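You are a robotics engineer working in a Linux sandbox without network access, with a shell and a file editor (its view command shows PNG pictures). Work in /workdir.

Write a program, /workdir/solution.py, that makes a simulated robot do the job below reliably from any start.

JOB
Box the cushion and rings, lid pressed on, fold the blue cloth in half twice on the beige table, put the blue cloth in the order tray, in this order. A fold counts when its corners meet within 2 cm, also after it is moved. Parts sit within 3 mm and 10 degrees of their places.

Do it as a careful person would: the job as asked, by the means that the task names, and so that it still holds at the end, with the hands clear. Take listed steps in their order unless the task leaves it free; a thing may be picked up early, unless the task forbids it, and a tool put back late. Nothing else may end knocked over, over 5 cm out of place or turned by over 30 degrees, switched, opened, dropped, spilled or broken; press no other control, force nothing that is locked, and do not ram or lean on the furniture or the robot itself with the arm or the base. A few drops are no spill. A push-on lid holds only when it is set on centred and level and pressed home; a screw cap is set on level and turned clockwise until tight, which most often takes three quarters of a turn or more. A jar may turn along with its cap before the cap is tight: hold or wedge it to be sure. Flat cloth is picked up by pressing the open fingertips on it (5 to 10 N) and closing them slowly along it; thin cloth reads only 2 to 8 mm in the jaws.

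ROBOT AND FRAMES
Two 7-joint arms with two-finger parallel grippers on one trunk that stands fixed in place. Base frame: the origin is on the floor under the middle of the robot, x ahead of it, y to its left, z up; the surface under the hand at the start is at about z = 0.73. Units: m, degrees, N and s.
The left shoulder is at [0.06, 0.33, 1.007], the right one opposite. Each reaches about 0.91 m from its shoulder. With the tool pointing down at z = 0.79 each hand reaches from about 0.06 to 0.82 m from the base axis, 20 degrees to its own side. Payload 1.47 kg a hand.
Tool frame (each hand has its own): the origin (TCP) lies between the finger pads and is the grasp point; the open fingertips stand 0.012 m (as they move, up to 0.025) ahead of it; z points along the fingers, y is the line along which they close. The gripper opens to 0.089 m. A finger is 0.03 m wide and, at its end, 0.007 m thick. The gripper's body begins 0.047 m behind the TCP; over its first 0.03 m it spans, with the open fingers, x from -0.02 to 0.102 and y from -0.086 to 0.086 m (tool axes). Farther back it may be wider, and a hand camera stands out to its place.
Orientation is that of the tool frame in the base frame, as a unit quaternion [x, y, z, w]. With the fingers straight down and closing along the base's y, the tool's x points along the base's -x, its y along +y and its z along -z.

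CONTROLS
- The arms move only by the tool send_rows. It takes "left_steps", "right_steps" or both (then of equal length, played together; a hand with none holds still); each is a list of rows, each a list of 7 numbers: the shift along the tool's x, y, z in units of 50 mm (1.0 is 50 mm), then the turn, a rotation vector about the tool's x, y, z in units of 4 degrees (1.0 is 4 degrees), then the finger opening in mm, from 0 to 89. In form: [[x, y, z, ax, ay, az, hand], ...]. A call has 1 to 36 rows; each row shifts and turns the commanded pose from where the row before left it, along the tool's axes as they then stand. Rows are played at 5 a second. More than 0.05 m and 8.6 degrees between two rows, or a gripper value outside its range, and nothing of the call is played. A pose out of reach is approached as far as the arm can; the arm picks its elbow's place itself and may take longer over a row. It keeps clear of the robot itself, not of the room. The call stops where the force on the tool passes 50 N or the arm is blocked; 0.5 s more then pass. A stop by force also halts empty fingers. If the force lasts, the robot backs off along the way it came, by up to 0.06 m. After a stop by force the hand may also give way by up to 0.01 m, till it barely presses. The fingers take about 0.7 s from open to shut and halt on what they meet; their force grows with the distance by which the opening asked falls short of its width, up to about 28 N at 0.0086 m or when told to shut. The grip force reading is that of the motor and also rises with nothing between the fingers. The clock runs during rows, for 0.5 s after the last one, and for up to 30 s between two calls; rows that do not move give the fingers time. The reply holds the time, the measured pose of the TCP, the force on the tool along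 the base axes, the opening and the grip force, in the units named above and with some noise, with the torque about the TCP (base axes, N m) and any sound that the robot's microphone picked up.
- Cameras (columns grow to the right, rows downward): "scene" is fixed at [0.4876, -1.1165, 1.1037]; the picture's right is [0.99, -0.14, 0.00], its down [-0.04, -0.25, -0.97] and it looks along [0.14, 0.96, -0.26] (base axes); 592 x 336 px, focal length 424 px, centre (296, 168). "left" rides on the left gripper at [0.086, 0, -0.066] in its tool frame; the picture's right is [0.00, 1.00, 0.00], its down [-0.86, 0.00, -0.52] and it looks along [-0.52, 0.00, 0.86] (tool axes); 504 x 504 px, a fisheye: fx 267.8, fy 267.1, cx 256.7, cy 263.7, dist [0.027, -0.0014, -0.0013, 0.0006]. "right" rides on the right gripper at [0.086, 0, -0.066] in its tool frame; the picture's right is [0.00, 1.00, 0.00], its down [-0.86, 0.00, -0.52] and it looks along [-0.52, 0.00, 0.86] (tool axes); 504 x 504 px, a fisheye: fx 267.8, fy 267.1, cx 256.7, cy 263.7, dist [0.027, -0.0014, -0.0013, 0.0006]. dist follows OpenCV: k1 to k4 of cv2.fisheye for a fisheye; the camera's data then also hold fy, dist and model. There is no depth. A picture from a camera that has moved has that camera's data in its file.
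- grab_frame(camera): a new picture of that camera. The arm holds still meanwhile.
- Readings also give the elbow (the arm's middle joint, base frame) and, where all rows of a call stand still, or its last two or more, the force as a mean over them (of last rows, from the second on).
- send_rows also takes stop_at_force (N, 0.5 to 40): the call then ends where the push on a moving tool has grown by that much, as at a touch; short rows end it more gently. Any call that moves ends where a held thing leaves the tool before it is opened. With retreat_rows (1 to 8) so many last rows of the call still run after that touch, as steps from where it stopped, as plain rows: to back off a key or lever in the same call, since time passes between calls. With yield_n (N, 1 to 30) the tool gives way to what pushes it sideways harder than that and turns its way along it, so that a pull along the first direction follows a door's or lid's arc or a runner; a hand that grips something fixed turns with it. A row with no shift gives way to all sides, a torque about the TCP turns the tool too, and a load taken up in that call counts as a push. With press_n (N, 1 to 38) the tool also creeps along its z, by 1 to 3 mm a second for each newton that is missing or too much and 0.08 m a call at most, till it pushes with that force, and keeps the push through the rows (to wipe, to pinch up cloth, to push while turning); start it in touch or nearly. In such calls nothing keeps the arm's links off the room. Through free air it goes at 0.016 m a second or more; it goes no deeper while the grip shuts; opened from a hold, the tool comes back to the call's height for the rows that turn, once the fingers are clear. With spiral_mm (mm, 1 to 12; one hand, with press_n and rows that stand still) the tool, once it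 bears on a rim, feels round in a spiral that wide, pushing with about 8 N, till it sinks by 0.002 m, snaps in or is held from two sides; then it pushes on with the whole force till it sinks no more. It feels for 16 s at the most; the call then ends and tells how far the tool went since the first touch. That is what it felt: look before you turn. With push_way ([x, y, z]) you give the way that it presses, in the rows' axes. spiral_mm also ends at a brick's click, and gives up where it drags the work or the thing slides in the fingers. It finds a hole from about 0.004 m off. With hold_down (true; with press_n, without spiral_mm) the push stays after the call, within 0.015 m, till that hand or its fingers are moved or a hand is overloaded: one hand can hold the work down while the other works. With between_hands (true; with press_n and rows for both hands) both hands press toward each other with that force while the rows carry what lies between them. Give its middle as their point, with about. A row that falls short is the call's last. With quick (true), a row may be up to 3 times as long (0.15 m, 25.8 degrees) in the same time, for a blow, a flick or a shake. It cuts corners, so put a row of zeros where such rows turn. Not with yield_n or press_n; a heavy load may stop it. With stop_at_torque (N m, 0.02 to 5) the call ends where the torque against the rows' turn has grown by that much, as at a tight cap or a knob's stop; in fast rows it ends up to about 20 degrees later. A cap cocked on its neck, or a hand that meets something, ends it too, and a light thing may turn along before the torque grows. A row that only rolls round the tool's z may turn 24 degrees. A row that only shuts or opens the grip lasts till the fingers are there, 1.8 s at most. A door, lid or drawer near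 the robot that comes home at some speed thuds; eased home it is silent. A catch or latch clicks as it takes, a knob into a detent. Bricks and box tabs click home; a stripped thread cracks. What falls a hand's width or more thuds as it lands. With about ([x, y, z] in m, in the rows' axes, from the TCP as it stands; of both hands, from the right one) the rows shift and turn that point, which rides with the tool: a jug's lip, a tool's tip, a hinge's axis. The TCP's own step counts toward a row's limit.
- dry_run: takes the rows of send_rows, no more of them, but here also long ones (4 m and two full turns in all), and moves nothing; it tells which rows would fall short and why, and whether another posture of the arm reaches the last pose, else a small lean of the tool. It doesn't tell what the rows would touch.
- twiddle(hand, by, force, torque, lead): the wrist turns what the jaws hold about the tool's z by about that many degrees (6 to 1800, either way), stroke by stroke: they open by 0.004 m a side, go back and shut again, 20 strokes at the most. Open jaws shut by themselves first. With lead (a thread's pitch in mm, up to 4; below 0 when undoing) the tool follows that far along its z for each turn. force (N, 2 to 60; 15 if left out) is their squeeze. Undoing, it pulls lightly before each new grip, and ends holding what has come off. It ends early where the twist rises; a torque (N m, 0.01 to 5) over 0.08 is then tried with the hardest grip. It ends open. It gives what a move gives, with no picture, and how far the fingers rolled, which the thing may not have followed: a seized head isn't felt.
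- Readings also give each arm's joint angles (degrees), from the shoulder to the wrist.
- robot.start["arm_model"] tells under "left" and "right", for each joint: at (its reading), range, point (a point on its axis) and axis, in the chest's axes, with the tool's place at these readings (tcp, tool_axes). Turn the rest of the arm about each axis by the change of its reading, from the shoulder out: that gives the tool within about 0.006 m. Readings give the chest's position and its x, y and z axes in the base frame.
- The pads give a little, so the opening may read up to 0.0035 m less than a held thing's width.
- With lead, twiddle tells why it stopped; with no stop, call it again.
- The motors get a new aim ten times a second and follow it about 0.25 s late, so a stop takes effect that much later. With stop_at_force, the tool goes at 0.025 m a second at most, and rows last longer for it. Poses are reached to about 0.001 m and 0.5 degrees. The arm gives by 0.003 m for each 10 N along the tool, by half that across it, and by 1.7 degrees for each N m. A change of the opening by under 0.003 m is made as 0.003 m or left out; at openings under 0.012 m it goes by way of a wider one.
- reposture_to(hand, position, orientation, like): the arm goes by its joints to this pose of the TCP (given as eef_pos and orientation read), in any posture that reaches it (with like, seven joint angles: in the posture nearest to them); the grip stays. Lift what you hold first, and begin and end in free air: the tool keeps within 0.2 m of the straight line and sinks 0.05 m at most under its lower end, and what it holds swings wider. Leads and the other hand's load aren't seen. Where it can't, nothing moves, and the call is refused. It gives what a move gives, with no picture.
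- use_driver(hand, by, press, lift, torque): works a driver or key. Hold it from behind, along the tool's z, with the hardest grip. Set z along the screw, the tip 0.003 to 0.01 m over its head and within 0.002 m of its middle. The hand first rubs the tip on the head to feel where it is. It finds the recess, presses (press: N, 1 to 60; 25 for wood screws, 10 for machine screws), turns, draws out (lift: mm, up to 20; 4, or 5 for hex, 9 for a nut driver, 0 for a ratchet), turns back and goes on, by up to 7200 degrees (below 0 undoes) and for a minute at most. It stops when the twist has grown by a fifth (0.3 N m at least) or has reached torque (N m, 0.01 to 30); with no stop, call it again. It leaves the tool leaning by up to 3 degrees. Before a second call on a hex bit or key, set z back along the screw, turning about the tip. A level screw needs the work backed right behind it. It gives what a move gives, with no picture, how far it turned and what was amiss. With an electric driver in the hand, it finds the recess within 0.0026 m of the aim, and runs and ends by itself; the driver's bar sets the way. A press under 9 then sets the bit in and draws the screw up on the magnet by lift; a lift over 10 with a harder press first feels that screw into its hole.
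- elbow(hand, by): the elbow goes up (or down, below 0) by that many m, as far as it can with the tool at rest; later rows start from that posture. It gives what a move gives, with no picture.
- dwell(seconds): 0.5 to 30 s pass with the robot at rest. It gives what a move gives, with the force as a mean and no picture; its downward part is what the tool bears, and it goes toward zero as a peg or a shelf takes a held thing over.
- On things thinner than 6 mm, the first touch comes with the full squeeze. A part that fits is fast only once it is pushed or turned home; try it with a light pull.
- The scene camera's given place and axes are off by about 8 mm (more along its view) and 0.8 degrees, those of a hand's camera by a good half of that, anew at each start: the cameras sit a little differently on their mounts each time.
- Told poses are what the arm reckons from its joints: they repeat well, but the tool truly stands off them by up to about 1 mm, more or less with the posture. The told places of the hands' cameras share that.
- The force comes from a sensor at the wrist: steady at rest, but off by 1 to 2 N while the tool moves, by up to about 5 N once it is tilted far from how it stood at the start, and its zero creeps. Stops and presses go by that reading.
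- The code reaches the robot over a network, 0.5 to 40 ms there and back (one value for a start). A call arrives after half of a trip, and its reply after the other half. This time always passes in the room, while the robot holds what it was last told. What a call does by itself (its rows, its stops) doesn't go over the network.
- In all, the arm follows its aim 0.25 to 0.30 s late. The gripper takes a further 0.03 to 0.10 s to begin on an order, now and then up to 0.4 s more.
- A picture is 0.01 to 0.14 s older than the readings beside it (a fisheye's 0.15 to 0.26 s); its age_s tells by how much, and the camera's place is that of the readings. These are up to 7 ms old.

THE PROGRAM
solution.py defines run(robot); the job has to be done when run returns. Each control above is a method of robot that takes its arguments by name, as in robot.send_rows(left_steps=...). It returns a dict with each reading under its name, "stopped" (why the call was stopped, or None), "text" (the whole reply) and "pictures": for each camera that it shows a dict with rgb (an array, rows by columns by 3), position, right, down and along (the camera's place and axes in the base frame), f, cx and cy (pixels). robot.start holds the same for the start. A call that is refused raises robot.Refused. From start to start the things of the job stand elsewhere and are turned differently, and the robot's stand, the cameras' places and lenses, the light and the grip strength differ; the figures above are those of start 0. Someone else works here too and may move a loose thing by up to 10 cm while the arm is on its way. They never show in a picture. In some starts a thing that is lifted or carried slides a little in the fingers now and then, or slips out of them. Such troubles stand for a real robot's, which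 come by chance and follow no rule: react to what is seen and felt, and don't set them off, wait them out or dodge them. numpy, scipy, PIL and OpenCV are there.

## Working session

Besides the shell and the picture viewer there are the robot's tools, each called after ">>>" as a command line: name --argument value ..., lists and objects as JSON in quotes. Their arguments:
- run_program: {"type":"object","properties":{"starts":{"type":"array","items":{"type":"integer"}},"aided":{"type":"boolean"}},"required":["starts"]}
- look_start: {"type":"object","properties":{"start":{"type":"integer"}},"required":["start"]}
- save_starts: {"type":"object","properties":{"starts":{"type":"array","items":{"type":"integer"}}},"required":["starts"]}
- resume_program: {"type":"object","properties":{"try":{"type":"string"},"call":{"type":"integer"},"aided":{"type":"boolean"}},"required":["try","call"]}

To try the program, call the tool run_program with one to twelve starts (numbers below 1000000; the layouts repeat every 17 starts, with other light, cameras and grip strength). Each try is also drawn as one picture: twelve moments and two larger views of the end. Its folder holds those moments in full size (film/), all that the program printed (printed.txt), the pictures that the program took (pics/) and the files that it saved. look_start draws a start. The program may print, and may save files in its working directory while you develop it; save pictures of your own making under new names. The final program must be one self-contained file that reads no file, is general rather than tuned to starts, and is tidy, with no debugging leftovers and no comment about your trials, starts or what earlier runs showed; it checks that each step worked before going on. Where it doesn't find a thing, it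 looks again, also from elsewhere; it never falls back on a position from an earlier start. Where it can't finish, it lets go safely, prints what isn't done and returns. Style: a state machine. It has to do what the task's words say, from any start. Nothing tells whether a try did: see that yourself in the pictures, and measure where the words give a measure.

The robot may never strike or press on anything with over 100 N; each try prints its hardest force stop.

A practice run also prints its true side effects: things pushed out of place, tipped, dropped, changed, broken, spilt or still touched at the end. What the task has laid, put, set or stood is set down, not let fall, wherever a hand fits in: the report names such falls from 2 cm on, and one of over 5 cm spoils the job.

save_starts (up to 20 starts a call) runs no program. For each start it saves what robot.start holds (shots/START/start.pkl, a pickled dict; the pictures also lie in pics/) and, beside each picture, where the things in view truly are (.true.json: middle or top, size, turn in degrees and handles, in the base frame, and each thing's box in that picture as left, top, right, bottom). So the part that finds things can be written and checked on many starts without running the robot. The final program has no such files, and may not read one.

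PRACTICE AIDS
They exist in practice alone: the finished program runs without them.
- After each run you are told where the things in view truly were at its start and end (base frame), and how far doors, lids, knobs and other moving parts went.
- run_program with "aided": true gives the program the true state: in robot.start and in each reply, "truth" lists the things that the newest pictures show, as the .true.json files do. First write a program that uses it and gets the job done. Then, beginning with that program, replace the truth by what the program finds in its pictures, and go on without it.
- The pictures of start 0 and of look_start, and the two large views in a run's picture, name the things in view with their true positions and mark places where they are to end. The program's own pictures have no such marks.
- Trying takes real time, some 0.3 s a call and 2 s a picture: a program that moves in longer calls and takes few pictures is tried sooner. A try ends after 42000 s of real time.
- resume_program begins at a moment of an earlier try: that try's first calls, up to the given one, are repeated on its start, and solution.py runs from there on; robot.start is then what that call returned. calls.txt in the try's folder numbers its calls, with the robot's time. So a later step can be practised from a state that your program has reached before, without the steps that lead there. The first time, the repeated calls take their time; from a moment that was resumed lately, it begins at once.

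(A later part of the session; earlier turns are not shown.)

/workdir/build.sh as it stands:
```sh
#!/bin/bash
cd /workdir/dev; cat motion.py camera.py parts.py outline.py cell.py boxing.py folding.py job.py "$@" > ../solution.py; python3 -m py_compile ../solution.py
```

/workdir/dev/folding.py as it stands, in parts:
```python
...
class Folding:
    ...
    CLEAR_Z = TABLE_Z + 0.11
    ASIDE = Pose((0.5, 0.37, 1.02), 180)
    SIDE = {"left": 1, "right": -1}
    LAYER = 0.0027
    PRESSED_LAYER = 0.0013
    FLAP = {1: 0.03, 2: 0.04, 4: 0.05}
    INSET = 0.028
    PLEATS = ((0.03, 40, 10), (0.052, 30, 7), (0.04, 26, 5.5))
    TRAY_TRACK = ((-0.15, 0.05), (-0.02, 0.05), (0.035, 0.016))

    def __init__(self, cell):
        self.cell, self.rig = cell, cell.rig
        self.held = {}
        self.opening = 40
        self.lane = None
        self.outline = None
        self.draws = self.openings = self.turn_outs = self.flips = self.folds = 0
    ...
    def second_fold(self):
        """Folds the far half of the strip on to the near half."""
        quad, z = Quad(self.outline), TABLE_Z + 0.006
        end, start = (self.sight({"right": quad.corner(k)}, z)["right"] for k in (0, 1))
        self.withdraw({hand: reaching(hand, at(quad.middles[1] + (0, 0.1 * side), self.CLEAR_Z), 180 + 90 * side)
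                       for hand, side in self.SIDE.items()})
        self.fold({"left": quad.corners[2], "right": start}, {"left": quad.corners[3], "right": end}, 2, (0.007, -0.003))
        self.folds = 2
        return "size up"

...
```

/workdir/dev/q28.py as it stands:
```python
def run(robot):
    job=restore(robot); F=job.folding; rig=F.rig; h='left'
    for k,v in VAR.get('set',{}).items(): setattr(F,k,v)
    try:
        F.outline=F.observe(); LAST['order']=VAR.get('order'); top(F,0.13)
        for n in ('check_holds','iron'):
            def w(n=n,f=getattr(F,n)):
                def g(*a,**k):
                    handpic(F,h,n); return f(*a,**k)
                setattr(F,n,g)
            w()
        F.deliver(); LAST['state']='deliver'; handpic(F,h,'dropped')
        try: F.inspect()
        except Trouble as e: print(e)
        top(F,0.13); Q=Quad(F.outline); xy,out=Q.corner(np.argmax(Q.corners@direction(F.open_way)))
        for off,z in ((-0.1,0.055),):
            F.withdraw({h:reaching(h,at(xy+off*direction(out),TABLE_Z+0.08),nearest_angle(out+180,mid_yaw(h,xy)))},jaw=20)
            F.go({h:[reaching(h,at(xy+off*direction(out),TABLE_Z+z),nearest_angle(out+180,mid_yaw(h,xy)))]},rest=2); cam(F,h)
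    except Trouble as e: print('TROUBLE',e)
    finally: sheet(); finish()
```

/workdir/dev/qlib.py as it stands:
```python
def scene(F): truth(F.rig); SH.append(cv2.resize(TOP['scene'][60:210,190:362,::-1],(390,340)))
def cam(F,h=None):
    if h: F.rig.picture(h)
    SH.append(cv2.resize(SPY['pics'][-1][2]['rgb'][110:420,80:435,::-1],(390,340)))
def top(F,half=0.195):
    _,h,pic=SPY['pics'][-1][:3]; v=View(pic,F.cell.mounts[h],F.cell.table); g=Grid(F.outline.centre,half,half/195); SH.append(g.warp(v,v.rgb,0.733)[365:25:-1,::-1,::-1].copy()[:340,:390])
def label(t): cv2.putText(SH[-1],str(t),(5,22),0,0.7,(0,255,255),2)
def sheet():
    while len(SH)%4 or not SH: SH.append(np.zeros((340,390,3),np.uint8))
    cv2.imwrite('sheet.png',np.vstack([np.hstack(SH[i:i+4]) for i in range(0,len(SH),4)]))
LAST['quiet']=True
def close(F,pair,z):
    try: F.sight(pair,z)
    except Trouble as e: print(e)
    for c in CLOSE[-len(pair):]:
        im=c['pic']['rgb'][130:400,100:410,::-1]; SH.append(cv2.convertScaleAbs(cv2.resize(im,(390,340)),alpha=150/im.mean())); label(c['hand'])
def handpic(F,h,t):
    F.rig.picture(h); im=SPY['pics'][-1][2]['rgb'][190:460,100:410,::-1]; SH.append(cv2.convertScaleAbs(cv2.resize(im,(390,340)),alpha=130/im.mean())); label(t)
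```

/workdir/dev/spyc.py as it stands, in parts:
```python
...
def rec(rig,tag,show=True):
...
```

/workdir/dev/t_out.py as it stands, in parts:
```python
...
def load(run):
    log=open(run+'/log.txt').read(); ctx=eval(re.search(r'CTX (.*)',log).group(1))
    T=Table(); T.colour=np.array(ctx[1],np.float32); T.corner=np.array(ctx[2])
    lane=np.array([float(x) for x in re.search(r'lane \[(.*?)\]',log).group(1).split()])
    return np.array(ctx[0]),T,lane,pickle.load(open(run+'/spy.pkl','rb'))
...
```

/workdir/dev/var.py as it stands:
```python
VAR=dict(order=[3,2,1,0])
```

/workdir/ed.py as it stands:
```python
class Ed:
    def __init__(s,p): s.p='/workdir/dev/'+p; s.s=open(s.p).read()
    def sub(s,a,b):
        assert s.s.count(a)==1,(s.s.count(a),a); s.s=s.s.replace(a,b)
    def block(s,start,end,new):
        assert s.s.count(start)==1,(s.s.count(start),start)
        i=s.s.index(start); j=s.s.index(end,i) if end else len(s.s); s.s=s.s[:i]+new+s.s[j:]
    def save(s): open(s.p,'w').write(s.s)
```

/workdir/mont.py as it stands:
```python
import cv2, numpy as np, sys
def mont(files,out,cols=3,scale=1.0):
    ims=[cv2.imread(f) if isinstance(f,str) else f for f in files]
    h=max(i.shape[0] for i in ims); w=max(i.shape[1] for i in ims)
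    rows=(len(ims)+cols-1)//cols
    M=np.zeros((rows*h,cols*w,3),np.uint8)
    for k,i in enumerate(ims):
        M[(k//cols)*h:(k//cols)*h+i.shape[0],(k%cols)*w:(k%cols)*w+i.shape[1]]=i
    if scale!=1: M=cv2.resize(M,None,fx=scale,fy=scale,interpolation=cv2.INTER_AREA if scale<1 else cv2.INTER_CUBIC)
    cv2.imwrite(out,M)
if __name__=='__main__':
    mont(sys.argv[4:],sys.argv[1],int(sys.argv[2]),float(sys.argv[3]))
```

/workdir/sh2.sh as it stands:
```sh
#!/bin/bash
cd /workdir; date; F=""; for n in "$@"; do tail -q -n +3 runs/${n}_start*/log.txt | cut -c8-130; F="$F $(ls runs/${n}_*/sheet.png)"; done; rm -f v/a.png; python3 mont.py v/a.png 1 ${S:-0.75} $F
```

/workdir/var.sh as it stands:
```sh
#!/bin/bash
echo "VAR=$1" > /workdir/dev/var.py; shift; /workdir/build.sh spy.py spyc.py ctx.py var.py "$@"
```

```bash
cd /workdir && cat runs/111_start92/log.txt | cut -c1-170; cat dev/motion.py
```

```text
CTX ([-0.0022260730224494883, -0.00027272096807131127, -0.008413310309858495, 0.002119247283279082, 0.0021530531825327544, 0.002332986019362056], [220.0, 211.0, 189.0], [
lane [0.33  0.128] tray [0.443 0.496] [0.12 0.12] 74.9
 583.1 observe top1 cover 0.29 true [27, 6, 17, 7] quad [160, 164, 157, 169] flaw 15
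 589.7   delive before   -1,4,6 -11,15,14 -8,19,17 XY 21 3D 27
 599.3   delive pinched  -1,4,6 -10,16,14 -5,18,17 XY 19 3D 25
 599.3 pinch l 9.2mm 27N
 616.1   delive dropped  7,0,6 8,10,18 15,5,17 XY 16 3D 23
 626.8   delive ironed   6,0,6 8,10,18 17,5,16 XY 18 3D 24
 626.8   delive final    6,0,6 8,10,18 17,5,16 XY 18 3D 24
 632.7 inspect top2 cover 0.29 true [24, 11, 16, 9] quad [164, 159, 165, 157] flaw 7 in tray -0.034
END 138
import cv2
import numpy as np
from scipy import ndimage
from scipy.optimize import least_squares
from scipy.spatial.transform import Rotation
from scipy.stats import theilslopes

# --------------------------------------------------------------------------
# Geometry
# --------------------------------------------------------------------------

UP = np.array([0.0, 0.0, 1.0])
TABLE_Z = 0.73
SHOULDER_Z = 1.007
SHOULDER = {"left": np.array([0.06, 0.33]), "right": np.array([0.06, -0.33])}


def rotation(vector):
    return Rotation.from_rotvec(vector).as_matrix()


def rotvec(matrix):
    return Rotation.from_matrix(matrix).as_rotvec()


def turn_z(degrees):
    return rotation(np.radians(degrees) * UP)


def unit(vector):
    vector = np.asarray(vector, float)
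    return vector / (np.linalg.norm(vector) + 1e-12)


def heading(vector):
    return float(np.degrees(np.arctan2(vector[1], vector[0])))


def direction(degrees):
    return np.array([np.cos(np.radians(degrees)), np.sin(np.radians(degrees))])


def nearest_angle(angle, to, period=360.0):
    return angle + period * np.round((to - angle) / period)


def at(xy, z):
    return np.array([xy[0], xy[1], z], float)


def tip_reach(opening):
    """How far the fingertips stand ahead of the TCP at this opening (m)."""
    return float(np.interp(opening, [0.0, 0.02, 0.04, 0.055, 0.07, 0.089],
                           [0.0250, 0.0250, 0.0238, 0.0217, 0.0184, 0.012]))


class Pose:
    """A tool pose: the TCP, the wrist's unwrapped yaw and a lean off the vertical.

    At yaw 180 the camera is on the side away from the robot and the wrist is
    in the middle of its range. The lean is a rotation vector in the base frame.
    """

    FLIP = np.diag([-1.0, 1.0, -1.0])

    def __init__(self, p, yaw, lean=(0.0, 0.0, 0.0)):
        self.p = np.array(p, float)
        self.yaw = float(yaw)
        self.lean = np.array(lean, float)

    @property
    def R(self):
        return rotation(self.lean) @ turn_z(self.yaw) @ self.FLIP

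    @classmethod
    def of(cls, p, R, yaw_near):
        axis = np.cross(-UP, R[:, 2])
        lean = unit(axis) * np.arctan2(np.linalg.norm(axis), -R[2, 2])
        level = rotation(-lean) @ R @ cls.FLIP
        return cls(p, nearest_angle(heading(level[:, 0]), yaw_near), lean)

    def shifted(self, by):
        return Pose(self.p + by, self.yaw, self.lean)

    def at_height(self, z):
        return Pose(at(self.p, z), self.yaw, self.lean)

    def toward(self, other, share):
        return Pose(self.p + share * (other.p - self.p),
                    self.yaw + share * (other.yaw - self.yaw),
                    self.lean + share * (other.lean - self.lean))


def mid_yaw(hand, xy):
    """The yaw at which this hand's wrist is in the middle of its range."""
    return 180.0 + heading(np.asarray(xy)[:2] - SHOULDER[hand])


def in_reach(hand, pose, farthest=0.635):
    """Whether the wrist would be neither too near the shoulder nor too far from it."""
    along = pose.R[:, 2]
    wrist = pose.p - 0.247 * along - at(SHOULDER[hand], SHOULDER_Z)
    wrist -= 0.076 * unit(wrist - (wrist @ along) * along)
    return 0.108 < np.linalg.norm(wrist) < farthest


# --------------------------------------------------------------------------
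# Motion
# --------------------------------------------------------------------------

class Trouble(Exception):
    """A step did not work; the state machine decides what comes next."""


class Rig:
    """The two arms, driven by poses in the base frame."""

    def __init__(self, robot):
        self.robot = robot
        self.reading = robot.start
        self.short = False
        self.sounds = ""
        self.jaw = {hand: 0.0 if self.squeeze(hand) > 3 else min(89.0, 1000 * self.width(hand)) for hand in SHOULDER}

    def pose(self, hand):
        p = self.reading[hand + "_eef_pos"]
        R = Rotation.from_quat(self.reading[hand + "_orientation"]).as_matrix()
        roll = self.reading[hand + "_joint angles"][6]
        return Pose.of(p, R, mid_yaw(hand, p) + (roll if hand == "left" else -roll))

    def width(self, hand):
        return self.reading[hand + "_grip_width"]

    def squeeze(self, hand):
        return self.reading[hand + "_grasp_force"]

    def force(self, hand):
        return np.array(self.reading.get(hand + "_mean force", self.reading[hand + "_contact_force"]))

    @property
    def stopped(self):
        return bool(self.reading["stopped"])

    def send(self, rows, **options):
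        steps = {hand + "_steps": [[float(v) for v in row] for row in rows[hand]] for hand in rows}
        self.reading = self.robot.send_rows(**steps, **options)
        self.short = any("out of reach" in key for key in self.reading)
        self.sounds += str(self.reading.get("heard", ""))
        for hand in rows:
            self.jaw[hand] = rows[hand][-1][6]
        return not (self.stopped or self.short)

    def sample(self, paths, step, turn):
        """Cuts the hands' paths into poses that lie a row apart."""
        now = {hand: self.pose(hand) for hand in paths}
        poses = {hand: [] for hand in paths}
        for goals in zip(*paths.values()):
            goals = dict(zip(paths, goals))
            count = 1
            for hand, goal in goals.items():
                angle = np.hypot(goal.yaw - now[hand].yaw,
                                 np.degrees(np.linalg.norm(goal.lean - now[hand].lean)))
                count = max(count, np.linalg.norm(goal.p - now[hand].p) / step, angle / turn)
            count = int(np.ceil(count))
            for hand, goal in goals.items():
                poses[hand] += [now[hand].toward(goal, (i + 1) / count) for i in range(count)]
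            now = goals
        return poses

    def rows(self, hand, poses, jaw=None):
        jaw = self.jaw[hand] if jaw is None else jaw
        rows, last = [], self.pose(hand)
        for pose in poses:
            R = last.R
            rows.append([*(R.T @ (pose.p - last.p) / 0.05),
                         *(np.degrees(rotvec(R.T @ pose.R)) / 4), jaw])
            last = pose
        return rows

    def follow(self, paths, jaw=None, step=0.045, turn=8.0, rest=0, **options):
        """Plays a list of poses for each hand; False if it was stopped or fell short."""
        poses = self.sample(paths, step, turn)
        for hand in poses:
            poses[hand] += poses[hand][-1:] * rest
        for first in range(0, len(next(iter(poses.values()))), 36):
            rows = {hand: self.rows(hand, poses[hand][first:first + 36], jaw) for hand in poses}
            if not self.send(rows, **options):
                return False
        return True

    def move(self, hand, *poses, **options):
        return self.follow({hand: list(poses)}, **options)

    def unwind(self, hand):
        """Untwists an upper arm that has crept round, since its elbow would swing out sideways."""
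        if abs(self.reading[hand + "_joint angles"][2]) < 40:
            return
        self.move(hand, self.pose(hand).at_height(max(self.pose(hand).p[2], TABLE_Z + 0.15)), step=0.02)
        joints, now = self.reading[hand + "_joint angles"], self.pose(hand)
        aim = heading(now.p[:2] - SHOULDER[hand]) * (1 if hand == "right" else -1)
        roll = (now.yaw - mid_yaw(hand, now.p)) * (1 if hand == "left" else -1)
        try:
            self.reading = self.robot.reposture_to(
                hand=hand, position=now.p.tolist(), orientation=Rotation.from_matrix(now.R).as_quat().tolist(),
                like=[aim, 0.0, 0.0, joints[3], 0.0, joints[5], float(np.clip(roll, -170, 170))])
        except self.robot.Refused:
            pass

    def lift_elbow(self, hand):
        """Brings the elbow back over the line from shoulder to hand if it has swung aside."""
        elbow = np.array(self.reading[hand + "_elbow"])[:2] - SHOULDER[hand]
        if abs(elbow @ direction(heading(self.pose(hand).p[:2] - SHOULDER[hand]) + 90)) > 0.08:
            self.reading = self.robot.elbow(hand=hand, by=0.3)

    def set_jaws(self, hands, opening, rows=1, **options):
        """Takes the jaws of these hands to an opening (mm) in so many rows."""
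        return self.send({hand: [[0, 0, 0, 0, 0, 0, value] for value in
                                 np.linspace(self.jaw[hand], opening, rows + 1)[1:]]
                          for hand in hands}, **options)

    def press(self, hands, force, rows, **options):
        """Pushes along the tools with this force for so many rows."""
        return self.send({hand: [[0, 0, 0, 0, 0, 0, self.jaw[hand]]] * rows for hand in hands},
                         press_n=force, **options)

    def shut(self, hand, opening=0.0):
        """Shuts the jaws towards an opening (mm), again if they stall with a weak grip."""
        for _ in range(3):
            self.set_jaws([hand], opening)
            if self.squeeze(hand) > 14 or 1000 * self.width(hand) < opening + 1:
                return
            self.set_jaws([hand], min(89.0, 1000 * self.width(hand) + 4))

    def picture(self, camera):
        self.frame = self.robot.grab_frame(camera=camera)
        return self.frame["pictures"][camera]
```

```bash
cd /workdir && python3 -c "
import pickle,numpy as np
np.set_printoptions(suppress=True,precision=1,linewidth=200)
for r in pickle.load(open('runs/111_start92/rec.pkl','rb')):
    C=r['C'][[3,2,1,0]]; t=r['tips']['left']
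    print(r['tag'],(t*1000).round(), [((c-t)*1000).round().tolist() for c in C], np.linalg.norm((C-t)[:,:2],axis=1)*1000)
"; grep -n "TRAY_TRACK\|def deliver" -A0 dev/folding_v8.py; sed -n '/def deliver/,/return "inspect"/p' dev/folding_v8.py
```

```text
before [434.  91. 838.] [[-87.0, -97.0, -107.0], [-88.0, -93.0, -101.0], [-98.0, -82.0, -93.0], [-95.0, -78.0, -90.0]] [129.7 127.4 127.2 122.3]
pinched [431.  88. 740.] [[-97.0, -93.0, -9.0], [-98.0, -89.0, -3.0], [-107.0, -77.0, 5.0], [-102.0, -75.0, 8.0]] [134.1 132.1 131.5 126.3]
landed [449. 527. 746.] [[47.0, -135.0, -11.0], [49.0, -128.0, -5.0], [39.0, -125.0, 7.0], [46.0, -118.0, 6.0]] [142.6 136.8 130.6 126.4]
dropped [448. 527. 791.] [[48.0, -135.0, -56.0], [50.0, -128.0, -50.0], [40.0, -125.0, -38.0], [47.0, -119.0, -39.0]] [143.2 137.3 131.1 127.8]
stroked [452. 536. 728.] [[43.0, -141.0, 7.0], [45.0, -135.0, 13.0], [35.0, -131.0, 25.0], [43.0, -123.0, 24.0]] [147.7 142.6 135.9 130.6]
ironed [452. 536. 778.] [[43.0, -141.0, -43.0], [45.0, -135.0, -37.0], [35.0, -131.0, -25.0], [43.0, -123.0, -27.0]] [147.5 142.4 135.7 130.4]
final [452. 536. 778.] [[43.0, -141.0, -43.0], [45.0, -135.0, -37.0], [35.0, -131.0, -25.0], [43.0, -123.0, -27.0]] [147.5 142.4 135.7 130.4]
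83:    TRAY_TRACK = ((-0.185, 0.055), (-0.12, 0.088), (-0.06, 0.092), (0.01, 0.09), (0.055, 0.05), (0.085, 0.012))
--
619:    def deliver(self):
--
629:        track += [at(tray.middle + along * ahead, TABLE_Z + height) for along, height in self.TRAY_TRACK]
    def deliver(self):
        """Squeezes the corner where the creases meet, and draws the cloth low over a corner of the tray."""
        corner, outward = Quad(self.outline).corner(2)
        self.find_tray()
        tray = self.cell.tray
        ahead = direction(nearest_angle(tray.yaw + 45, 110, 90))
        place, gate = corner - 0.027 * direction(outward), tray.middle - 0.22 * ahead
        self.pinch({"left": place}, {"left": outward}, 89, 4)
        track = [at(xy, TABLE_Z + 0.015)
                 for xy in curve(place, place + 0.07 * direction(outward), gate - 0.07 * ahead, gate)]
        track += [at(tray.middle + along * ahead, TABLE_Z + height) for along, height in self.TRAY_TRACK]
        path, tail = [], place - 0.1 * direction(outward)
        for tips in track:
            tail = tips[:2] + 0.1 * unit(tail - tips[:2])
            path.append(reaching("left", tips, heading(tips[:2] - tail)))
        self.go({"left": path}, step=0.018, rest=1)
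        self.check_holds()
        self.drop()
        self.open_way = heading(-ahead)
        return "inspect"
```

View /workdir/runs/111_start92/sheet.png

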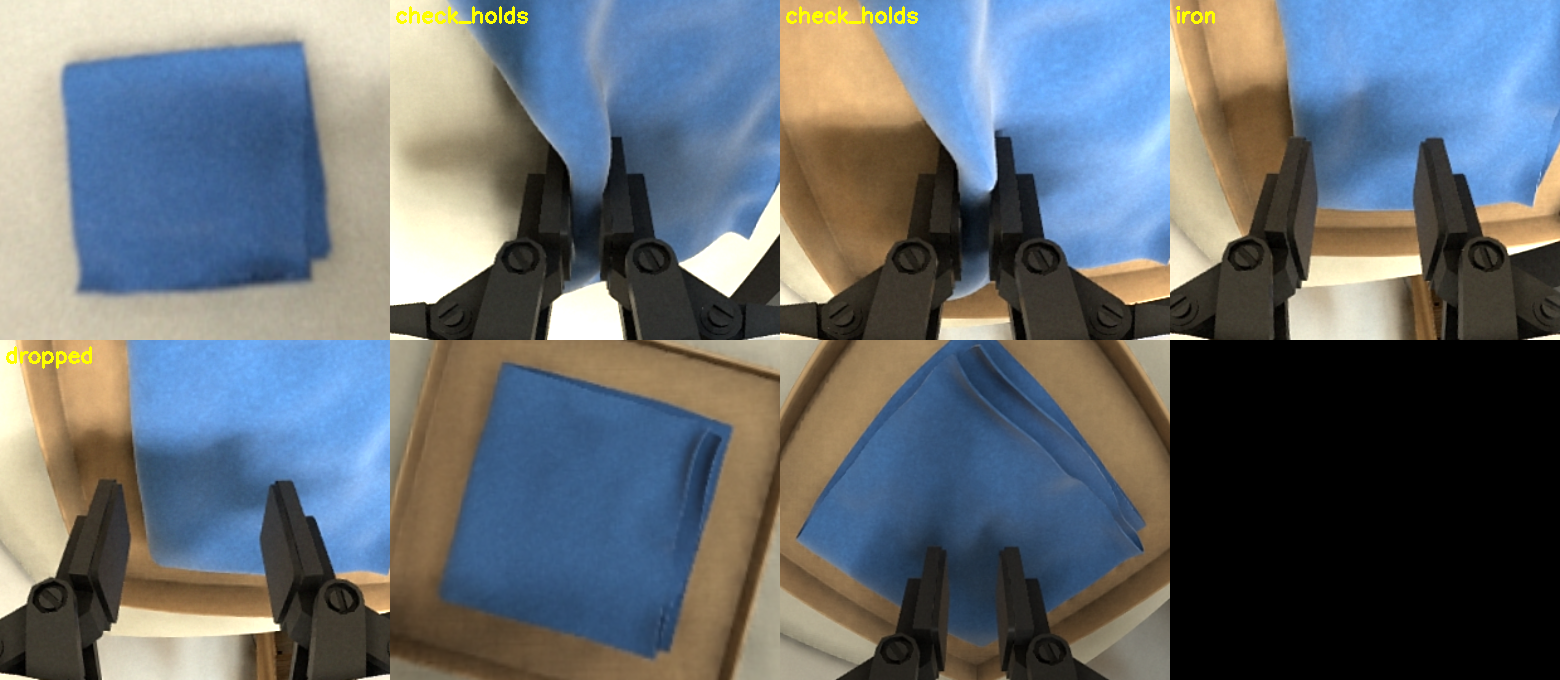

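```bash
cd /workdir && ./var.sh "dict(order=[3,2,1,0],set=dict(TRAY_TRACK=((-0.15,0.07),(-0.1,0.095),(-0.04,0.095),(0.0,0.06),(0.035,0.016))))" qlib.py mlib.py q28.py
```

```text
(no output)
```

>>> resume_program --try "105_start92" --call 373 --aided true

```text
start 92: the program ran to its end; ended at 638 s after 43 calls; force stops 0; side effects: none; picture: runs/112_start92/film.png
truly, at the start (base frame, m): ring box middle [0.479, -0.032, 0.738], turned 5.0 degrees; ring cushion middle [0.529, -0.284, 0.747], turned -161.0 degrees; copper ring middle [0.385, -0.2, 0.75], turned -110.0 degrees; copper ring middle [0.526, -0.119, 0.741], turned -130.0 degrees; copper ring middle [0.311, -0.214, 0.75], turned 80.0 degrees; ring box lid middle [0.51, -0.215, 0.751], turned 177.0 degrees; blue cloth middle [0.482, 0.215, 0.746], its own corners [[0.531, 0.117, 0.731], [0.491, 0.215, 0.731], [0.406, 0.355, 0.731], [0.553, 0.213, 0.731]], 26% lying open; beige table top [0.646, 0.152, 0.73], turned 90.0 degrees; order tray top [0.44, 0.492, 0.734], turned -105.0 degrees; grey work board middle [0.38, -0.213, 0.737], turned -84.0 degrees; order tray middle [0.44, 0.492, 0.744], turned -105.0 degrees
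truly, at the end (base frame, m): ring box middle [0.692, -0.252, 0.738], turned -2.0 degrees; ring box lid middle [0.692, -0.252, 0.762], turned 178.0 degrees; blue cloth middle [0.441, 0.488, 0.739], its own corners [[0.491, 0.405, 0.752], [0.486, 0.399, 0.752], [0.498, 0.398, 0.741], [0.498, 0.394, 0.735]], 26% lying open; beige table top [0.646, 0.152, 0.73], turned 90.0 degrees; order tray top [0.44, 0.492, 0.734], turned -105.0 degrees; order tray middle [0.44, 0.492, 0.744], turned -105.0 degrees; grey work board middle [0.38, -0.213, 0.737], turned -84.0 degrees
```

```bash
cd /workdir && ./var.sh "dict(order=[3,2,1,0],set=dict(TRAY_TRACK=((-0.19,0.07),(-0.19,0.12),(-0.15,0.16),(-0.07,0.16),(-0.06,0.12),(-0.02,0.08),(0.035,0.016))))" qlib.py mlib.py q28.py
```

```text
(no output)
```

>>> resume_program --try "105_start92" --call 373 --aided true

```text
start 92: the program ran to its end; ended at 633 s after 43 calls; force stops 0; side effects: none; picture: runs/113_start92/film.png
truly, at the start (base frame, m): ring box middle [0.479, -0.032, 0.738], turned 5.0 degrees; ring cushion middle [0.529, -0.284, 0.747], turned -161.0 degrees; copper ring middle [0.385, -0.2, 0.75], turned -110.0 degrees; copper ring middle [0.526, -0.119, 0.741], turned -130.0 degrees; copper ring middle [0.311, -0.214, 0.75], turned 80.0 degrees; ring box lid middle [0.51, -0.215, 0.751], turned 177.0 degrees; blue cloth middle [0.482, 0.215, 0.746], its own corners [[0.531, 0.117, 0.731], [0.491, 0.215, 0.731], [0.406, 0.355, 0.731], [0.553, 0.213, 0.731]], 26% lying open; beige table top [0.646, 0.152, 0.73], turned 90.0 degrees; order tray top [0.44, 0.492, 0.734], turned -105.0 degrees; grey work board middle [0.38, -0.213, 0.737], turned -84.0 degrees; order tray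 middle [0.44, 0.492, 0.744], turned -105.0 degrees
truly, at the end (base frame, m): ring box middle [0.692, -0.252, 0.738], turned -2.0 degrees; ring box lid middle [0.692, -0.252, 0.762], turned 178.0 degrees; blue cloth middle [0.447, 0.508, 0.74], its own corners [[0.502, 0.422, 0.751], [0.493, 0.412, 0.746], [0.506, 0.419, 0.739], [0.507, 0.429, 0.735]], 26% lying open; beige table top [0.646, 0.152, 0.73], turned 90.0 degrees; order tray top [0.44, 0.492, 0.734], turned -105.0 degrees; order tray middle [0.44, 0.492, 0.744], turned -105.0 degrees; grey work board middle [0.38, -0.213, 0.737], turned -84.0 degrees
```

```bash
cd /workdir && S=0.8 ./sh2.sh 112 113
```

```text
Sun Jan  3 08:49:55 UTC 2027
observe top1 cover 0.29 true [27, 6, 17, 7] quad [160, 164, 157, 169] flaw 15
  delive before   -1,4,6 -11,15,14 -8,19,17 XY 21 3D 27
  delive pinched  -1,4,6 -11,16,14 -7,19,17 XY 20 3D 26
pinch l 9.2mm 27N
  delive dropped  5,1,6 3,13,17 10,10,17 XY 14 3D 22
  delive ironed   4,1,6 2,13,17 9,10,17 XY 13 3D 21
  delive final    4,1,6 2,13,17 9,10,17 XY 13 3D 21
inspect top2 cover 0.29 true [21, 8, 16, 7] quad [169, 157, 164, 159] flaw 8 in tray -0.032

observe top1 cover 0.29 true [27, 6, 17, 7] quad [160, 164, 157, 169] flaw 15
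  delive before   -1,4,6 -11,15,14 -8,19,17 XY 21 3D 27
  delive pinched  -1,3,6 -10,15,14 -5,17,17 XY 18 3D 25
pinch l 8.8mm 27N
  delive dropped  -12,0,4 -25,10,10 -17,4,15 XY 27 3D 29
  delive ironed   -10,-2,4 -20,9,11 -8,3,16 XY 22 3D 25
  delive final    -10,-2,4 -20,9,11 -8,3,16 XY 22 3D 25
inspect top2 cover 0.30 true [18, 14, 16, 11] quad [163, 163, 163, 162] flaw 11 in tray -0.022
```

View /workdir/v/a.png

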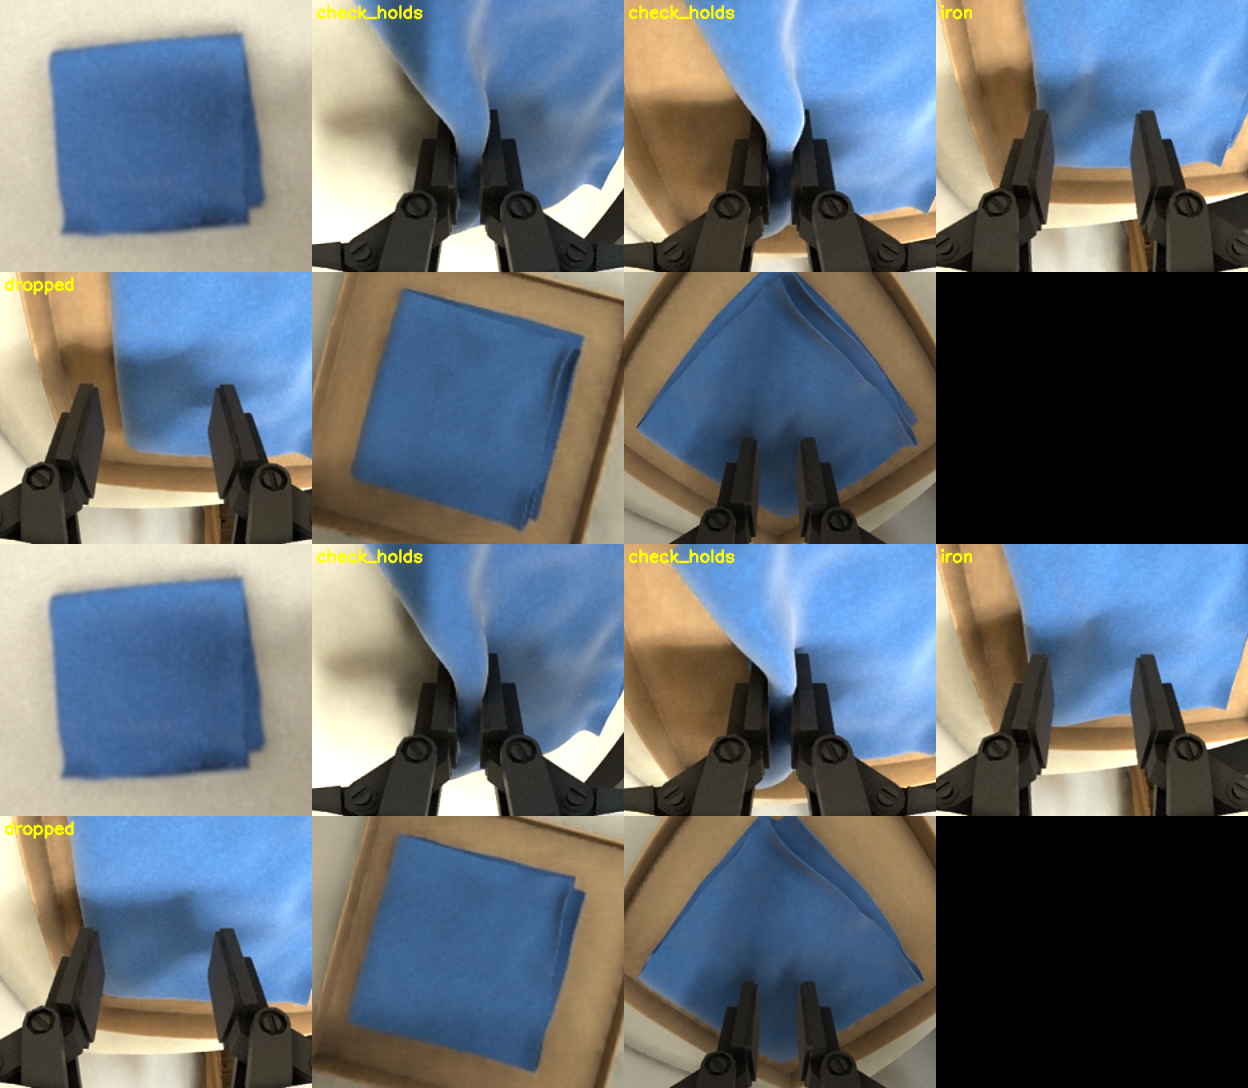

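```bash
cd /workdir && ./var.sh "dict(order=[3,2,1,0],set=dict(TRAY_TRACK=((-0.17,0.07),(-0.12,0.125),(-0.06,0.125),(-0.01,0.075),(0.035,0.016))))" qlib.py mlib.py q28.py
```

```text
(no output)
```

>>> resume_program --try "105_start92" --call 373 --aided true

```text
start 92: the program ran to its end; ended at 634 s after 43 calls; force stops 0; side effects: none; picture: runs/114_start92/film.png
truly, at the start (base frame, m): ring box middle [0.479, -0.032, 0.738], turned 5.0 degrees; ring cushion middle [0.529, -0.284, 0.747], turned -161.0 degrees; copper ring middle [0.385, -0.2, 0.75], turned -110.0 degrees; copper ring middle [0.526, -0.119, 0.741], turned -130.0 degrees; copper ring middle [0.311, -0.214, 0.75], turned 80.0 degrees; ring box lid middle [0.51, -0.215, 0.751], turned 177.0 degrees; blue cloth middle [0.482, 0.215, 0.746], its own corners [[0.531, 0.117, 0.731], [0.491, 0.215, 0.731], [0.406, 0.355, 0.731], [0.553, 0.213, 0.731]], 26% lying open; beige table top [0.646, 0.152, 0.73], turned 90.0 degrees; order tray top [0.44, 0.492, 0.734], turned -105.0 degrees; grey work board middle [0.38, -0.213, 0.737], turned -84.0 degrees; order tray middle [0.44, 0.492, 0.744], turned -105.0 degrees
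truly, at the end (base frame, m): ring box middle [0.692, -0.252, 0.738], turned -2.0 degrees; ring box lid middle [0.692, -0.252, 0.762], turned 178.0 degrees; blue cloth middle [0.443, 0.496, 0.739], its own corners [[0.5, 0.417, 0.752], [0.496, 0.412, 0.752], [0.508, 0.413, 0.741], [0.509, 0.411, 0.735]], 26% lying open; beige table top [0.646, 0.152, 0.73], turned 90.0 degrees; order tray top [0.44, 0.492, 0.734], turned -105.0 degrees; order tray middle [0.44, 0.492, 0.744], turned -105.0 degrees; grey work board middle [0.38, -0.213, 0.737], turned -84.0 degrees
```

```bash
cd /workdir && ./var.sh "dict(order=[3,2,1,0],set=dict(TRAY_TRACK=((-0.17,0.07),(-0.13,0.16),(-0.08,0.16),(-0.07,0.135),(-0.03,0.105),(0.01,0.06),(0.04,0.016))))" qlib.py mlib.py q28.py
```

```text
(no output)
```

>>> resume_program --try "105_start92" --call 373 --aided true

```text
start 92: the program ran to its end; ended at 637 s after 43 calls; force stops 0; side effects: none; picture: runs/115_start92/film.png
truly, at the start (base frame, m): ring box middle [0.479, -0.032, 0.738], turned 5.0 degrees; ring cushion middle [0.529, -0.284, 0.747], turned -161.0 degrees; copper ring middle [0.385, -0.2, 0.75], turned -110.0 degrees; copper ring middle [0.526, -0.119, 0.741], turned -130.0 degrees; copper ring middle [0.311, -0.214, 0.75], turned 80.0 degrees; ring box lid middle [0.51, -0.215, 0.751], turned 177.0 degrees; blue cloth middle [0.482, 0.215, 0.746], its own corners [[0.531, 0.117, 0.731], [0.491, 0.215, 0.731], [0.406, 0.355, 0.731], [0.553, 0.213, 0.731]], 26% lying open; beige table top [0.646, 0.152, 0.73], turned 90.0 degrees; order tray top [0.44, 0.492, 0.734], turned -105.0 degrees; grey work board middle [0.38, -0.213, 0.737], turned -84.0 degrees; order tray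 middle [0.44, 0.492, 0.744], turned -105.0 degrees
truly, at the end (base frame, m): ring box middle [0.692, -0.252, 0.738], turned -2.0 degrees; ring box lid middle [0.692, -0.252, 0.762], turned 178.0 degrees; blue cloth middle [0.446, 0.509, 0.74], its own corners [[0.503, 0.424, 0.75], [0.494, 0.417, 0.749], [0.505, 0.42, 0.739], [0.507, 0.432, 0.735]], 25% lying open; beige table top [0.646, 0.152, 0.73], turned 90.0 degrees; order tray top [0.44, 0.492, 0.734], turned -105.0 degrees; order tray middle [0.44, 0.492, 0.744], turned -105.0 degrees; grey work board middle [0.38, -0.213, 0.737], turned -84.0 degrees
```

```bash
cd /workdir && S=0.8 ./sh2.sh 114 115 | grep -v "before\|ironed\|observe"; for r in runs/105_*; do echo $r $(grep -c "^deliver" $r/log.txt) $(grep "delive before" $r/log.txt | cut -c25-80); done
```

```text
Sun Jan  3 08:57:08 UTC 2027
  delive pinched  -2,3,6 -11,15,14 -7,18,17 XY 19 3D 26
pinch l 8.8mm 27N
  delive dropped  1,1,5 -2,13,17 3,10,17 XY 13 3D 21
  delive final    2,1,6 -2,13,17 3,10,17 XY 13 3D 21
inspect top2 cover 0.29 true [20, 6, 16, 6] quad [169, 157, 164, 157] flaw 5 in tray -0.029

  delive pinched  -1,4,6 -10,16,14 -6,18,17 XY 19 3D 25
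pinch l 9.2mm 27N
  delive dropped  -13,-1,4 -18,8,14 -8,0,15 XY 19 3D 24
  delive final    -12,-1,4 -18,9,14 -9,2,15 XY 20 3D 24
inspect top2 cover 0.29 true [17, 11, 15, 13] quad [161, 157, 162, 162] flaw 8 in tray -0.020

runs/105_start82 0
runs/105_start83 2 -3,-4,6 -5,4,8 -2,12,7 XY 16 3D 16 5,2,1 -4,16,17 4,6,23 XY 16 3D 24
runs/105_start84 1 -4,3,9 -4,20,18 -2,12,14 XY 20 3D 27
runs/105_start85 1 1,-1,2 -5,9,9 11,9,10 XY 16 3D 17
runs/105_start86 1 -5,-2,4 -8,12,7 -2,6,18 XY 14 3D 19
runs/105_start87 1 11,15,4 -6,14,16 -2,9,20 XY 18 3D 22
runs/105_start88 0
runs/105_start89 0
runs/105_start90 1 -1,-4,12 3,4,8 11,2,15 XY 14 3D 18
runs/105_start91 0
runs/105_start92 0
runs/105_start93 1 -6,-6,7 -6,-4,8 -4,0,12 XY 8 3D 13
```

```bash
cd /workdir && python3 - <<'E'
from ed import Ed
e=Ed('folding.py')
e.sub("((-0.15, 0.05), (-0.02, 0.05), (0.035, 0.016))","((-0.17, 0.07), (-0.12, 0.125), (-0.06, 0.125), (-0.01, 0.075), (0.032, 0.016))")
e.sub("2, (0.007, -0.003))","2, (0.002, -0.003))")
e.save()
E
cat dev/camera.py | sed -n 1,140p; sed -n '/^def cloth_pixels/,/^class/p;/^def close_corner/,$p' dev/outline.py; cat enh2.py
```

```text
# --------------------------------------------------------------------------
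# Cameras and colours
# --------------------------------------------------------------------------

class View:
    """A picture from a hand camera, with the camera's mounting error taken out.

    The error is a shift (m) and a rotation vector, both in the camera's axes.
    Colours are taken against the table's: level is the log of the brightness,
    green that of green over red, and blue that of blue over green.
    """

    def __init__(self, picture, mount, table, colour=None):
        self.table = table
        self.rgb = np.ascontiguousarray(picture["rgb"])
        self.told_p = np.array(picture["position"], float)
        u, _, vt = np.linalg.svd(np.stack([picture[k] for k in ("right", "down", "along")], 1))
        self.told_R = u @ vt
        self.focal = np.array([picture["f"], picture.get("fy", picture["f"])], float)
        self.centre = np.array([picture["cx"], picture["cy"]], float)
        self.dist = np.array(picture["dist"], float)
        self.remount(mount)
        self.white = self.table_colour()
        if colour is not None:
            self.white = colour * self.white[1] / colour[1]
        self.colour = self.rgb.astype(np.float32) / self.white
        logs = np.log(cv2.GaussianBlur(self.colour, (0, 0), 0.8) + 0.025)
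        self.level = logs[..., 1]
        self.green = logs[..., 1] - logs[..., 0]
        self.blue = logs[..., 2] - logs[..., 1]

    def table_colour(self):
        """The bare table's colour: that of the brighter part of what lies under the camera."""
        pixels = Grid(self.p, 0.2, 0.004).warp(self, self.rgb, TABLE_Z).reshape(-1, 3).astype(np.float32)
        return np.median(pixels[pixels.sum(1) >= np.percentile(pixels.sum(1), 70)], axis=0) + 1

    def remount(self, mount):
        self.p = self.told_p + self.told_R @ mount[:3]
        self.R = self.told_R @ rotation(mount[3:])

    def bend(self, angle):
        k, square = self.dist, angle * angle
        return angle * (1 + square * (k[0] + square * (k[1] + square * (k[2] + square * k[3]))))

    def project(self, points):
        local = (np.asarray(points) - self.p) @ self.R
        radius = np.hypot(local[..., 0], local[..., 1]) + 1e-12
        scale = self.bend(np.arctan2(radius, local[..., 2])) / radius
        return self.centre + self.focal * local[..., :2] * scale[..., None]

    def rays(self, pixels):
        flat = (np.asarray(pixels, float) - self.centre) / self.focal
        radius = np.linalg.norm(flat, axis=-1) + 1e-12
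        angle = radius.copy()
        for _ in range(6):
            angle += radius - self.bend(angle)
        local = np.concatenate([flat * (np.sin(angle) / radius)[..., None], np.cos(angle)[..., None]], -1)
        return local @ self.R.T

    def on_plane(self, pixels, z):
        rays = self.rays(pixels)
        return self.p + rays * ((z - self.p[2]) / np.minimum(rays[..., 2], -1e-3))[..., None]

    def sample(self, image, pixels):
        pixels = np.asarray(pixels, np.float32)
        return cv2.remap(image, pixels[..., 0], pixels[..., 1], cv2.INTER_LINEAR)


class Grid:
    """A square raster on a level plane: rows run along x, columns along y."""

    def __init__(self, centre, half, cell):
        self.cell = cell
        self.size = int(round(2 * half / cell))
        self.origin = np.asarray(centre, float)[:2] - half

    def points(self, z):
        steps = np.arange(self.size) * self.cell
        return np.stack(np.broadcast_arrays(self.origin[0] + steps[:, None], self.origin[1] + steps[None, :], z), -1)

    def to_xy(self, pixels):
        return self.origin + np.asarray(pixels, float)[..., ::-1] * self.cell

    def to_pixels(self, xy):
        return ((np.asarray(xy, float)[..., :2] - self.origin) / self.cell)[..., ::-1]

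    def warp(self, view, image, z):
        return view.sample(image, view.project(self.points(z)))

    def shown(self, view, z):
        return self.warp(view, np.ones_like(view.level), z) > 0.99


def flatten(eye, points, z):
    """Where points appear on a level plane, seen from the eye."""
    return eye[:2] + (points[..., :2] - eye[:2]) * ((z - eye[2]) / (points[..., 2] - eye[2]))[..., None]


def blobs(mask):
    labels, count = ndimage.label(mask)
    return [labels == k + 1 for k in range(count)]


def largest(mask):
    labels, count = ndimage.label(mask)
    return labels == 1 + np.argmax(np.bincount(labels.ravel())[1:]) if count else mask


def bare_table(view, grid):
    """Where the view shows a top of the table's or the board's colour."""
    level, green, blue = (grid.warp(view, image, TABLE_Z) for image in (view.level, view.green, view.blue))
    like = (np.abs(green) < 0.09) & (np.abs(blue - 0.02) < 0.14) & (level > -1.2) & grid.shown(view, TABLE_Z)
    return largest(ndimage.binary_opening(like, iterations=max(1, int(0.005 / grid.cell))))


class Table:
    """The table's colour, and its near and right edges as far as views from high up have shown them."""

    def __init__(self):
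        self.colour = None
        self.corner = np.full(2, np.inf)

    def extend(self, view):
        if self.colour is None:
            self.colour = view.white
        grid = Grid(view.p, 0.36, 0.002)
        level, green, blue = (grid.warp(view, image, TABLE_Z) for image in (view.level, view.green, view.blue))
        plain = (np.abs(green) < 0.06) & (np.abs(blue) < 0.08) & (level > -0.6)
        plain = largest(ndimage.binary_opening(plain & grid.shown(view, TABLE_Z), iterations=3))
        if not plain.any():
            return
        for axis in (0, 1):
            count = plain.sum(1 - axis)
            begins = ndimage.median_filter(count, 9) > 0.3 * count.max()
            self.corner[axis] = min(self.corner[axis], grid.origin[axis] + grid.cell * np.argmax(begins))

    def depth(self, xy):
        """How far points lie inside these edges."""
def cloth_pixels(view):
    return ((view.blue > 0.21) & (view.green > 0.06) & (view.blue > 0.6 * view.green)).astype(np.float32)


class Leg:
def close_corner(view, guess, outward, z):
    """Where two edges of the cloth meet near a guess, in a view from close by; None if they do not show."""
    cell, axes = 0.0005, np.array([direction(outward - 45), direction(outward + 45)])
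    steps = np.arange(-0.09, 0.05, cell)
    points = guess + steps[:, None, None] * axes[0] + steps[None, :, None] * axes[1]
    mask = view.sample(cloth_pixels(view), view.project(np.insert(points, 2, z, axis=2))) > 0.5
    mask = largest(ndimage.binary_opening(mask, iterations=2))
    cells = np.argwhere(mask)
    tip = cells[np.argmax(cells.sum(1))] if len(cells) else np.zeros(2, int)
    if tip.min() < 0.04 / cell or tip.max() > len(steps) - 4:
        return None
    slopes, offsets = [], []
    for image, end in ((mask, tip[1]), (mask.T, tip[0])):
        along = np.arange(max(0, end - round(0.055 / cell)), end - round(0.008 / cell))
        edge = len(steps) - 0.5 - np.argmax(image[::-1, along], axis=0)
        slope = theilslopes(edge, along)[0]
        offset = np.median(edge - slope * along)
        if abs(slope) > 0.4 or np.median(np.abs(edge - slope * along - offset)) > 0.002 / cell:
            return None
        slopes.append(slope)
        offsets.append(offset)
    return guess + (steps[0] + cell * np.linalg.solve([[1, -slopes[0]], [-slopes[1], 1]], offsets)) @ axes


def mount_from_point(views, sightings, z):
    """The mounting error that makes a camera's sightings of one point agree."""
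    pixels = [view.project(at(xy, z)) for view, xy in zip(views, sightings)]
    doubt = spread(4, 4, 4, 0.5, 0.5, 0.5)

    def misses(trial):
        for view in views:
            view.remount(trial * doubt)
        places = np.array([view.on_plane(pixel, z)[:2] for view, pixel in zip(views, pixels)])
        return np.concatenate([(places - places.mean(0)).ravel() / 0.0007, trial])

    return least_squares(misses, np.zeros(6)).x * doubt
import sys,glob,pickle,numpy as np,cv2
from cv import *
for f in ('parts','outline'): exec(open(f'/workdir/dev/{f}.py').read())
def ridges(view,centre,z,half=0.12):
    g=Grid(centre,half,0.001); m=largest(g.warp(view,cloth_pixels(view),z)>0.5); m=ndimage.binary_fill_holes(m)
    im=np.log(g.warp(view,view.colour[...,1:].sum(2),z)+0.05)
    y,x=np.mgrid[-10:11,-10:11]; R=[]
    for a in range(0,180,15):
        c,s=direction(a); u,v=c*x+s*y,-s*x+c*y; G=np.exp(-u**2/(2*1.3**2)-v**2/(2*4.**2))
        k=G*(u**2-(G*u**2).sum()/G.sum()); k/=np.abs(k).sum()/2
        R.append(np.abs(cv2.filter2D(im,-1,k)))
    return g,m,np.max(R,0)
if __name__=='__main__':
    L=[]
    for e in items(sys.argv[1],sys.argv[2].split(',')):
        v=e['view']; C=e['C']
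        if C is None or np.linalg.norm(C[:,:2]-e['guess'],axis=1).min()>0.04 and e['state']!='tray': continue
        g,m,R=ridges(v,e['guess']-0.06*direction(e['outward']),e['z'])
        o=np.clip(255-R*2500,0,255).astype(np.uint8); o[~m]=200; o=cv2.cvtColor(o,cv2.COLOR_GRAY2BGR)
        for q in C: cv2.circle(o,tuple(int(round(x)) for x in g.to_pixels(v.on_plane(v.project(q),e['z'])[:2])),1,(0,0,255),-1)
        cv2.putText(o,e['run'][-2:]+e['state'][0]+' %d %.3f'%(max(np.linalg.norm((a-b)[:2]) for a in C for b in C)*1000,np.median(R[m])),(5,15),0,0.5,(255,0,0),1); L.append(o)
    print(len(L)); mont(L[:24],'v/a.png',int(sys.argv[3]),float(sys.argv[4]))
```

```bash
cd /workdir && cat cv.py && python3 - <<'E'
import re
s=open('cv.py').read()
print('imdecode' in s)
E
python3 - <<'E'
import pickle,glob,collections
n=collections.Counter()
for f in sorted(glob.glob('/workdir/runs/*/close.pkl')):
    r=f.split('/')[-2][:3]
    if r not in('099','105','093','088'): continue
    for c in pickle.load(open(f,'rb')): n[r,c['state']]+=1
print(n)
E
```

```text
# usage: cv.py PATTERN states cols scale [mark]
import sys,glob,pickle,numpy as np,cv2
exec(open('/workdir/dev/motion.py').read()); exec(open('/workdir/dev/camera.py').read())
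from mont import mont
def items(pat,states=None):
    for r in sorted(glob.glob(f'/workdir/runs/{pat}*/close.pkl')):
        for e in pickle.load(open(r,'rb')):
            if states and e['state'] not in states: continue
            e['run']=r.split('/')[-2]; v=View(e['pic'],np.zeros(6),Table()); v.p,v.R=e['p'],e['R']; e['view']=v; yield e
if __name__=='__main__':
    L=[]
    for e in items(sys.argv[1],sys.argv[2].split(',')):
        v=e['view']; im=v.rgb[...,::-1].copy()
        c=v.project(at(e['guess'],e['z'])); x,y=int(c[0]),int(c[1])
        if e['C'] is not None:
            for q in v.project(np.array(e['C'])): cv2.circle(im,(int(round(q[0])),int(round(q[1]))),1,(0,0,255),-1)
        x=np.clip(x,90,414);y=np.clip(y,70,394)
        im=cv2.resize(im[y-70:y+110,x-90:x+90],None,fx=2,fy=2,interpolation=cv2.INTER_CUBIC)
        cv2.putText(im,e['run'][-2:]+e['hand'][0]+' %d'%e['t'],(5,20),0,0.6,(0,255,255),2); L.append(im)
    print(len(L)); mont(L[:int(sys.argv[5]) if len(sys.argv)>5 else 99],'v/a.png',int(sys.argv[3]),float(sys.argv[4]))
False
Counter({('099', 'first_fold'): 131, ('105', 'first_fold'): 124, ('105', 'second_fold'): 54, ('105', 'strip0'): 38, ('099', 'strip0'): 32, ('099', 'second_fold'): 24, ('099', 'deliver'): 15, ('099', 'square0'): 11, ('099', 'square1'): 11, ('099', 'square2'): 11, ('105', 'square0'): 11, ('105', 'square1'): 11, ('105', 'square2'): 11, ('105', 'deliver'): 8, ('105', 'tray0'): 8, ('105', 'tray1'): 8, ('099', 'tray0'): 7, ('099', 'tray1'): 7, ('093', ''): 1})
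```

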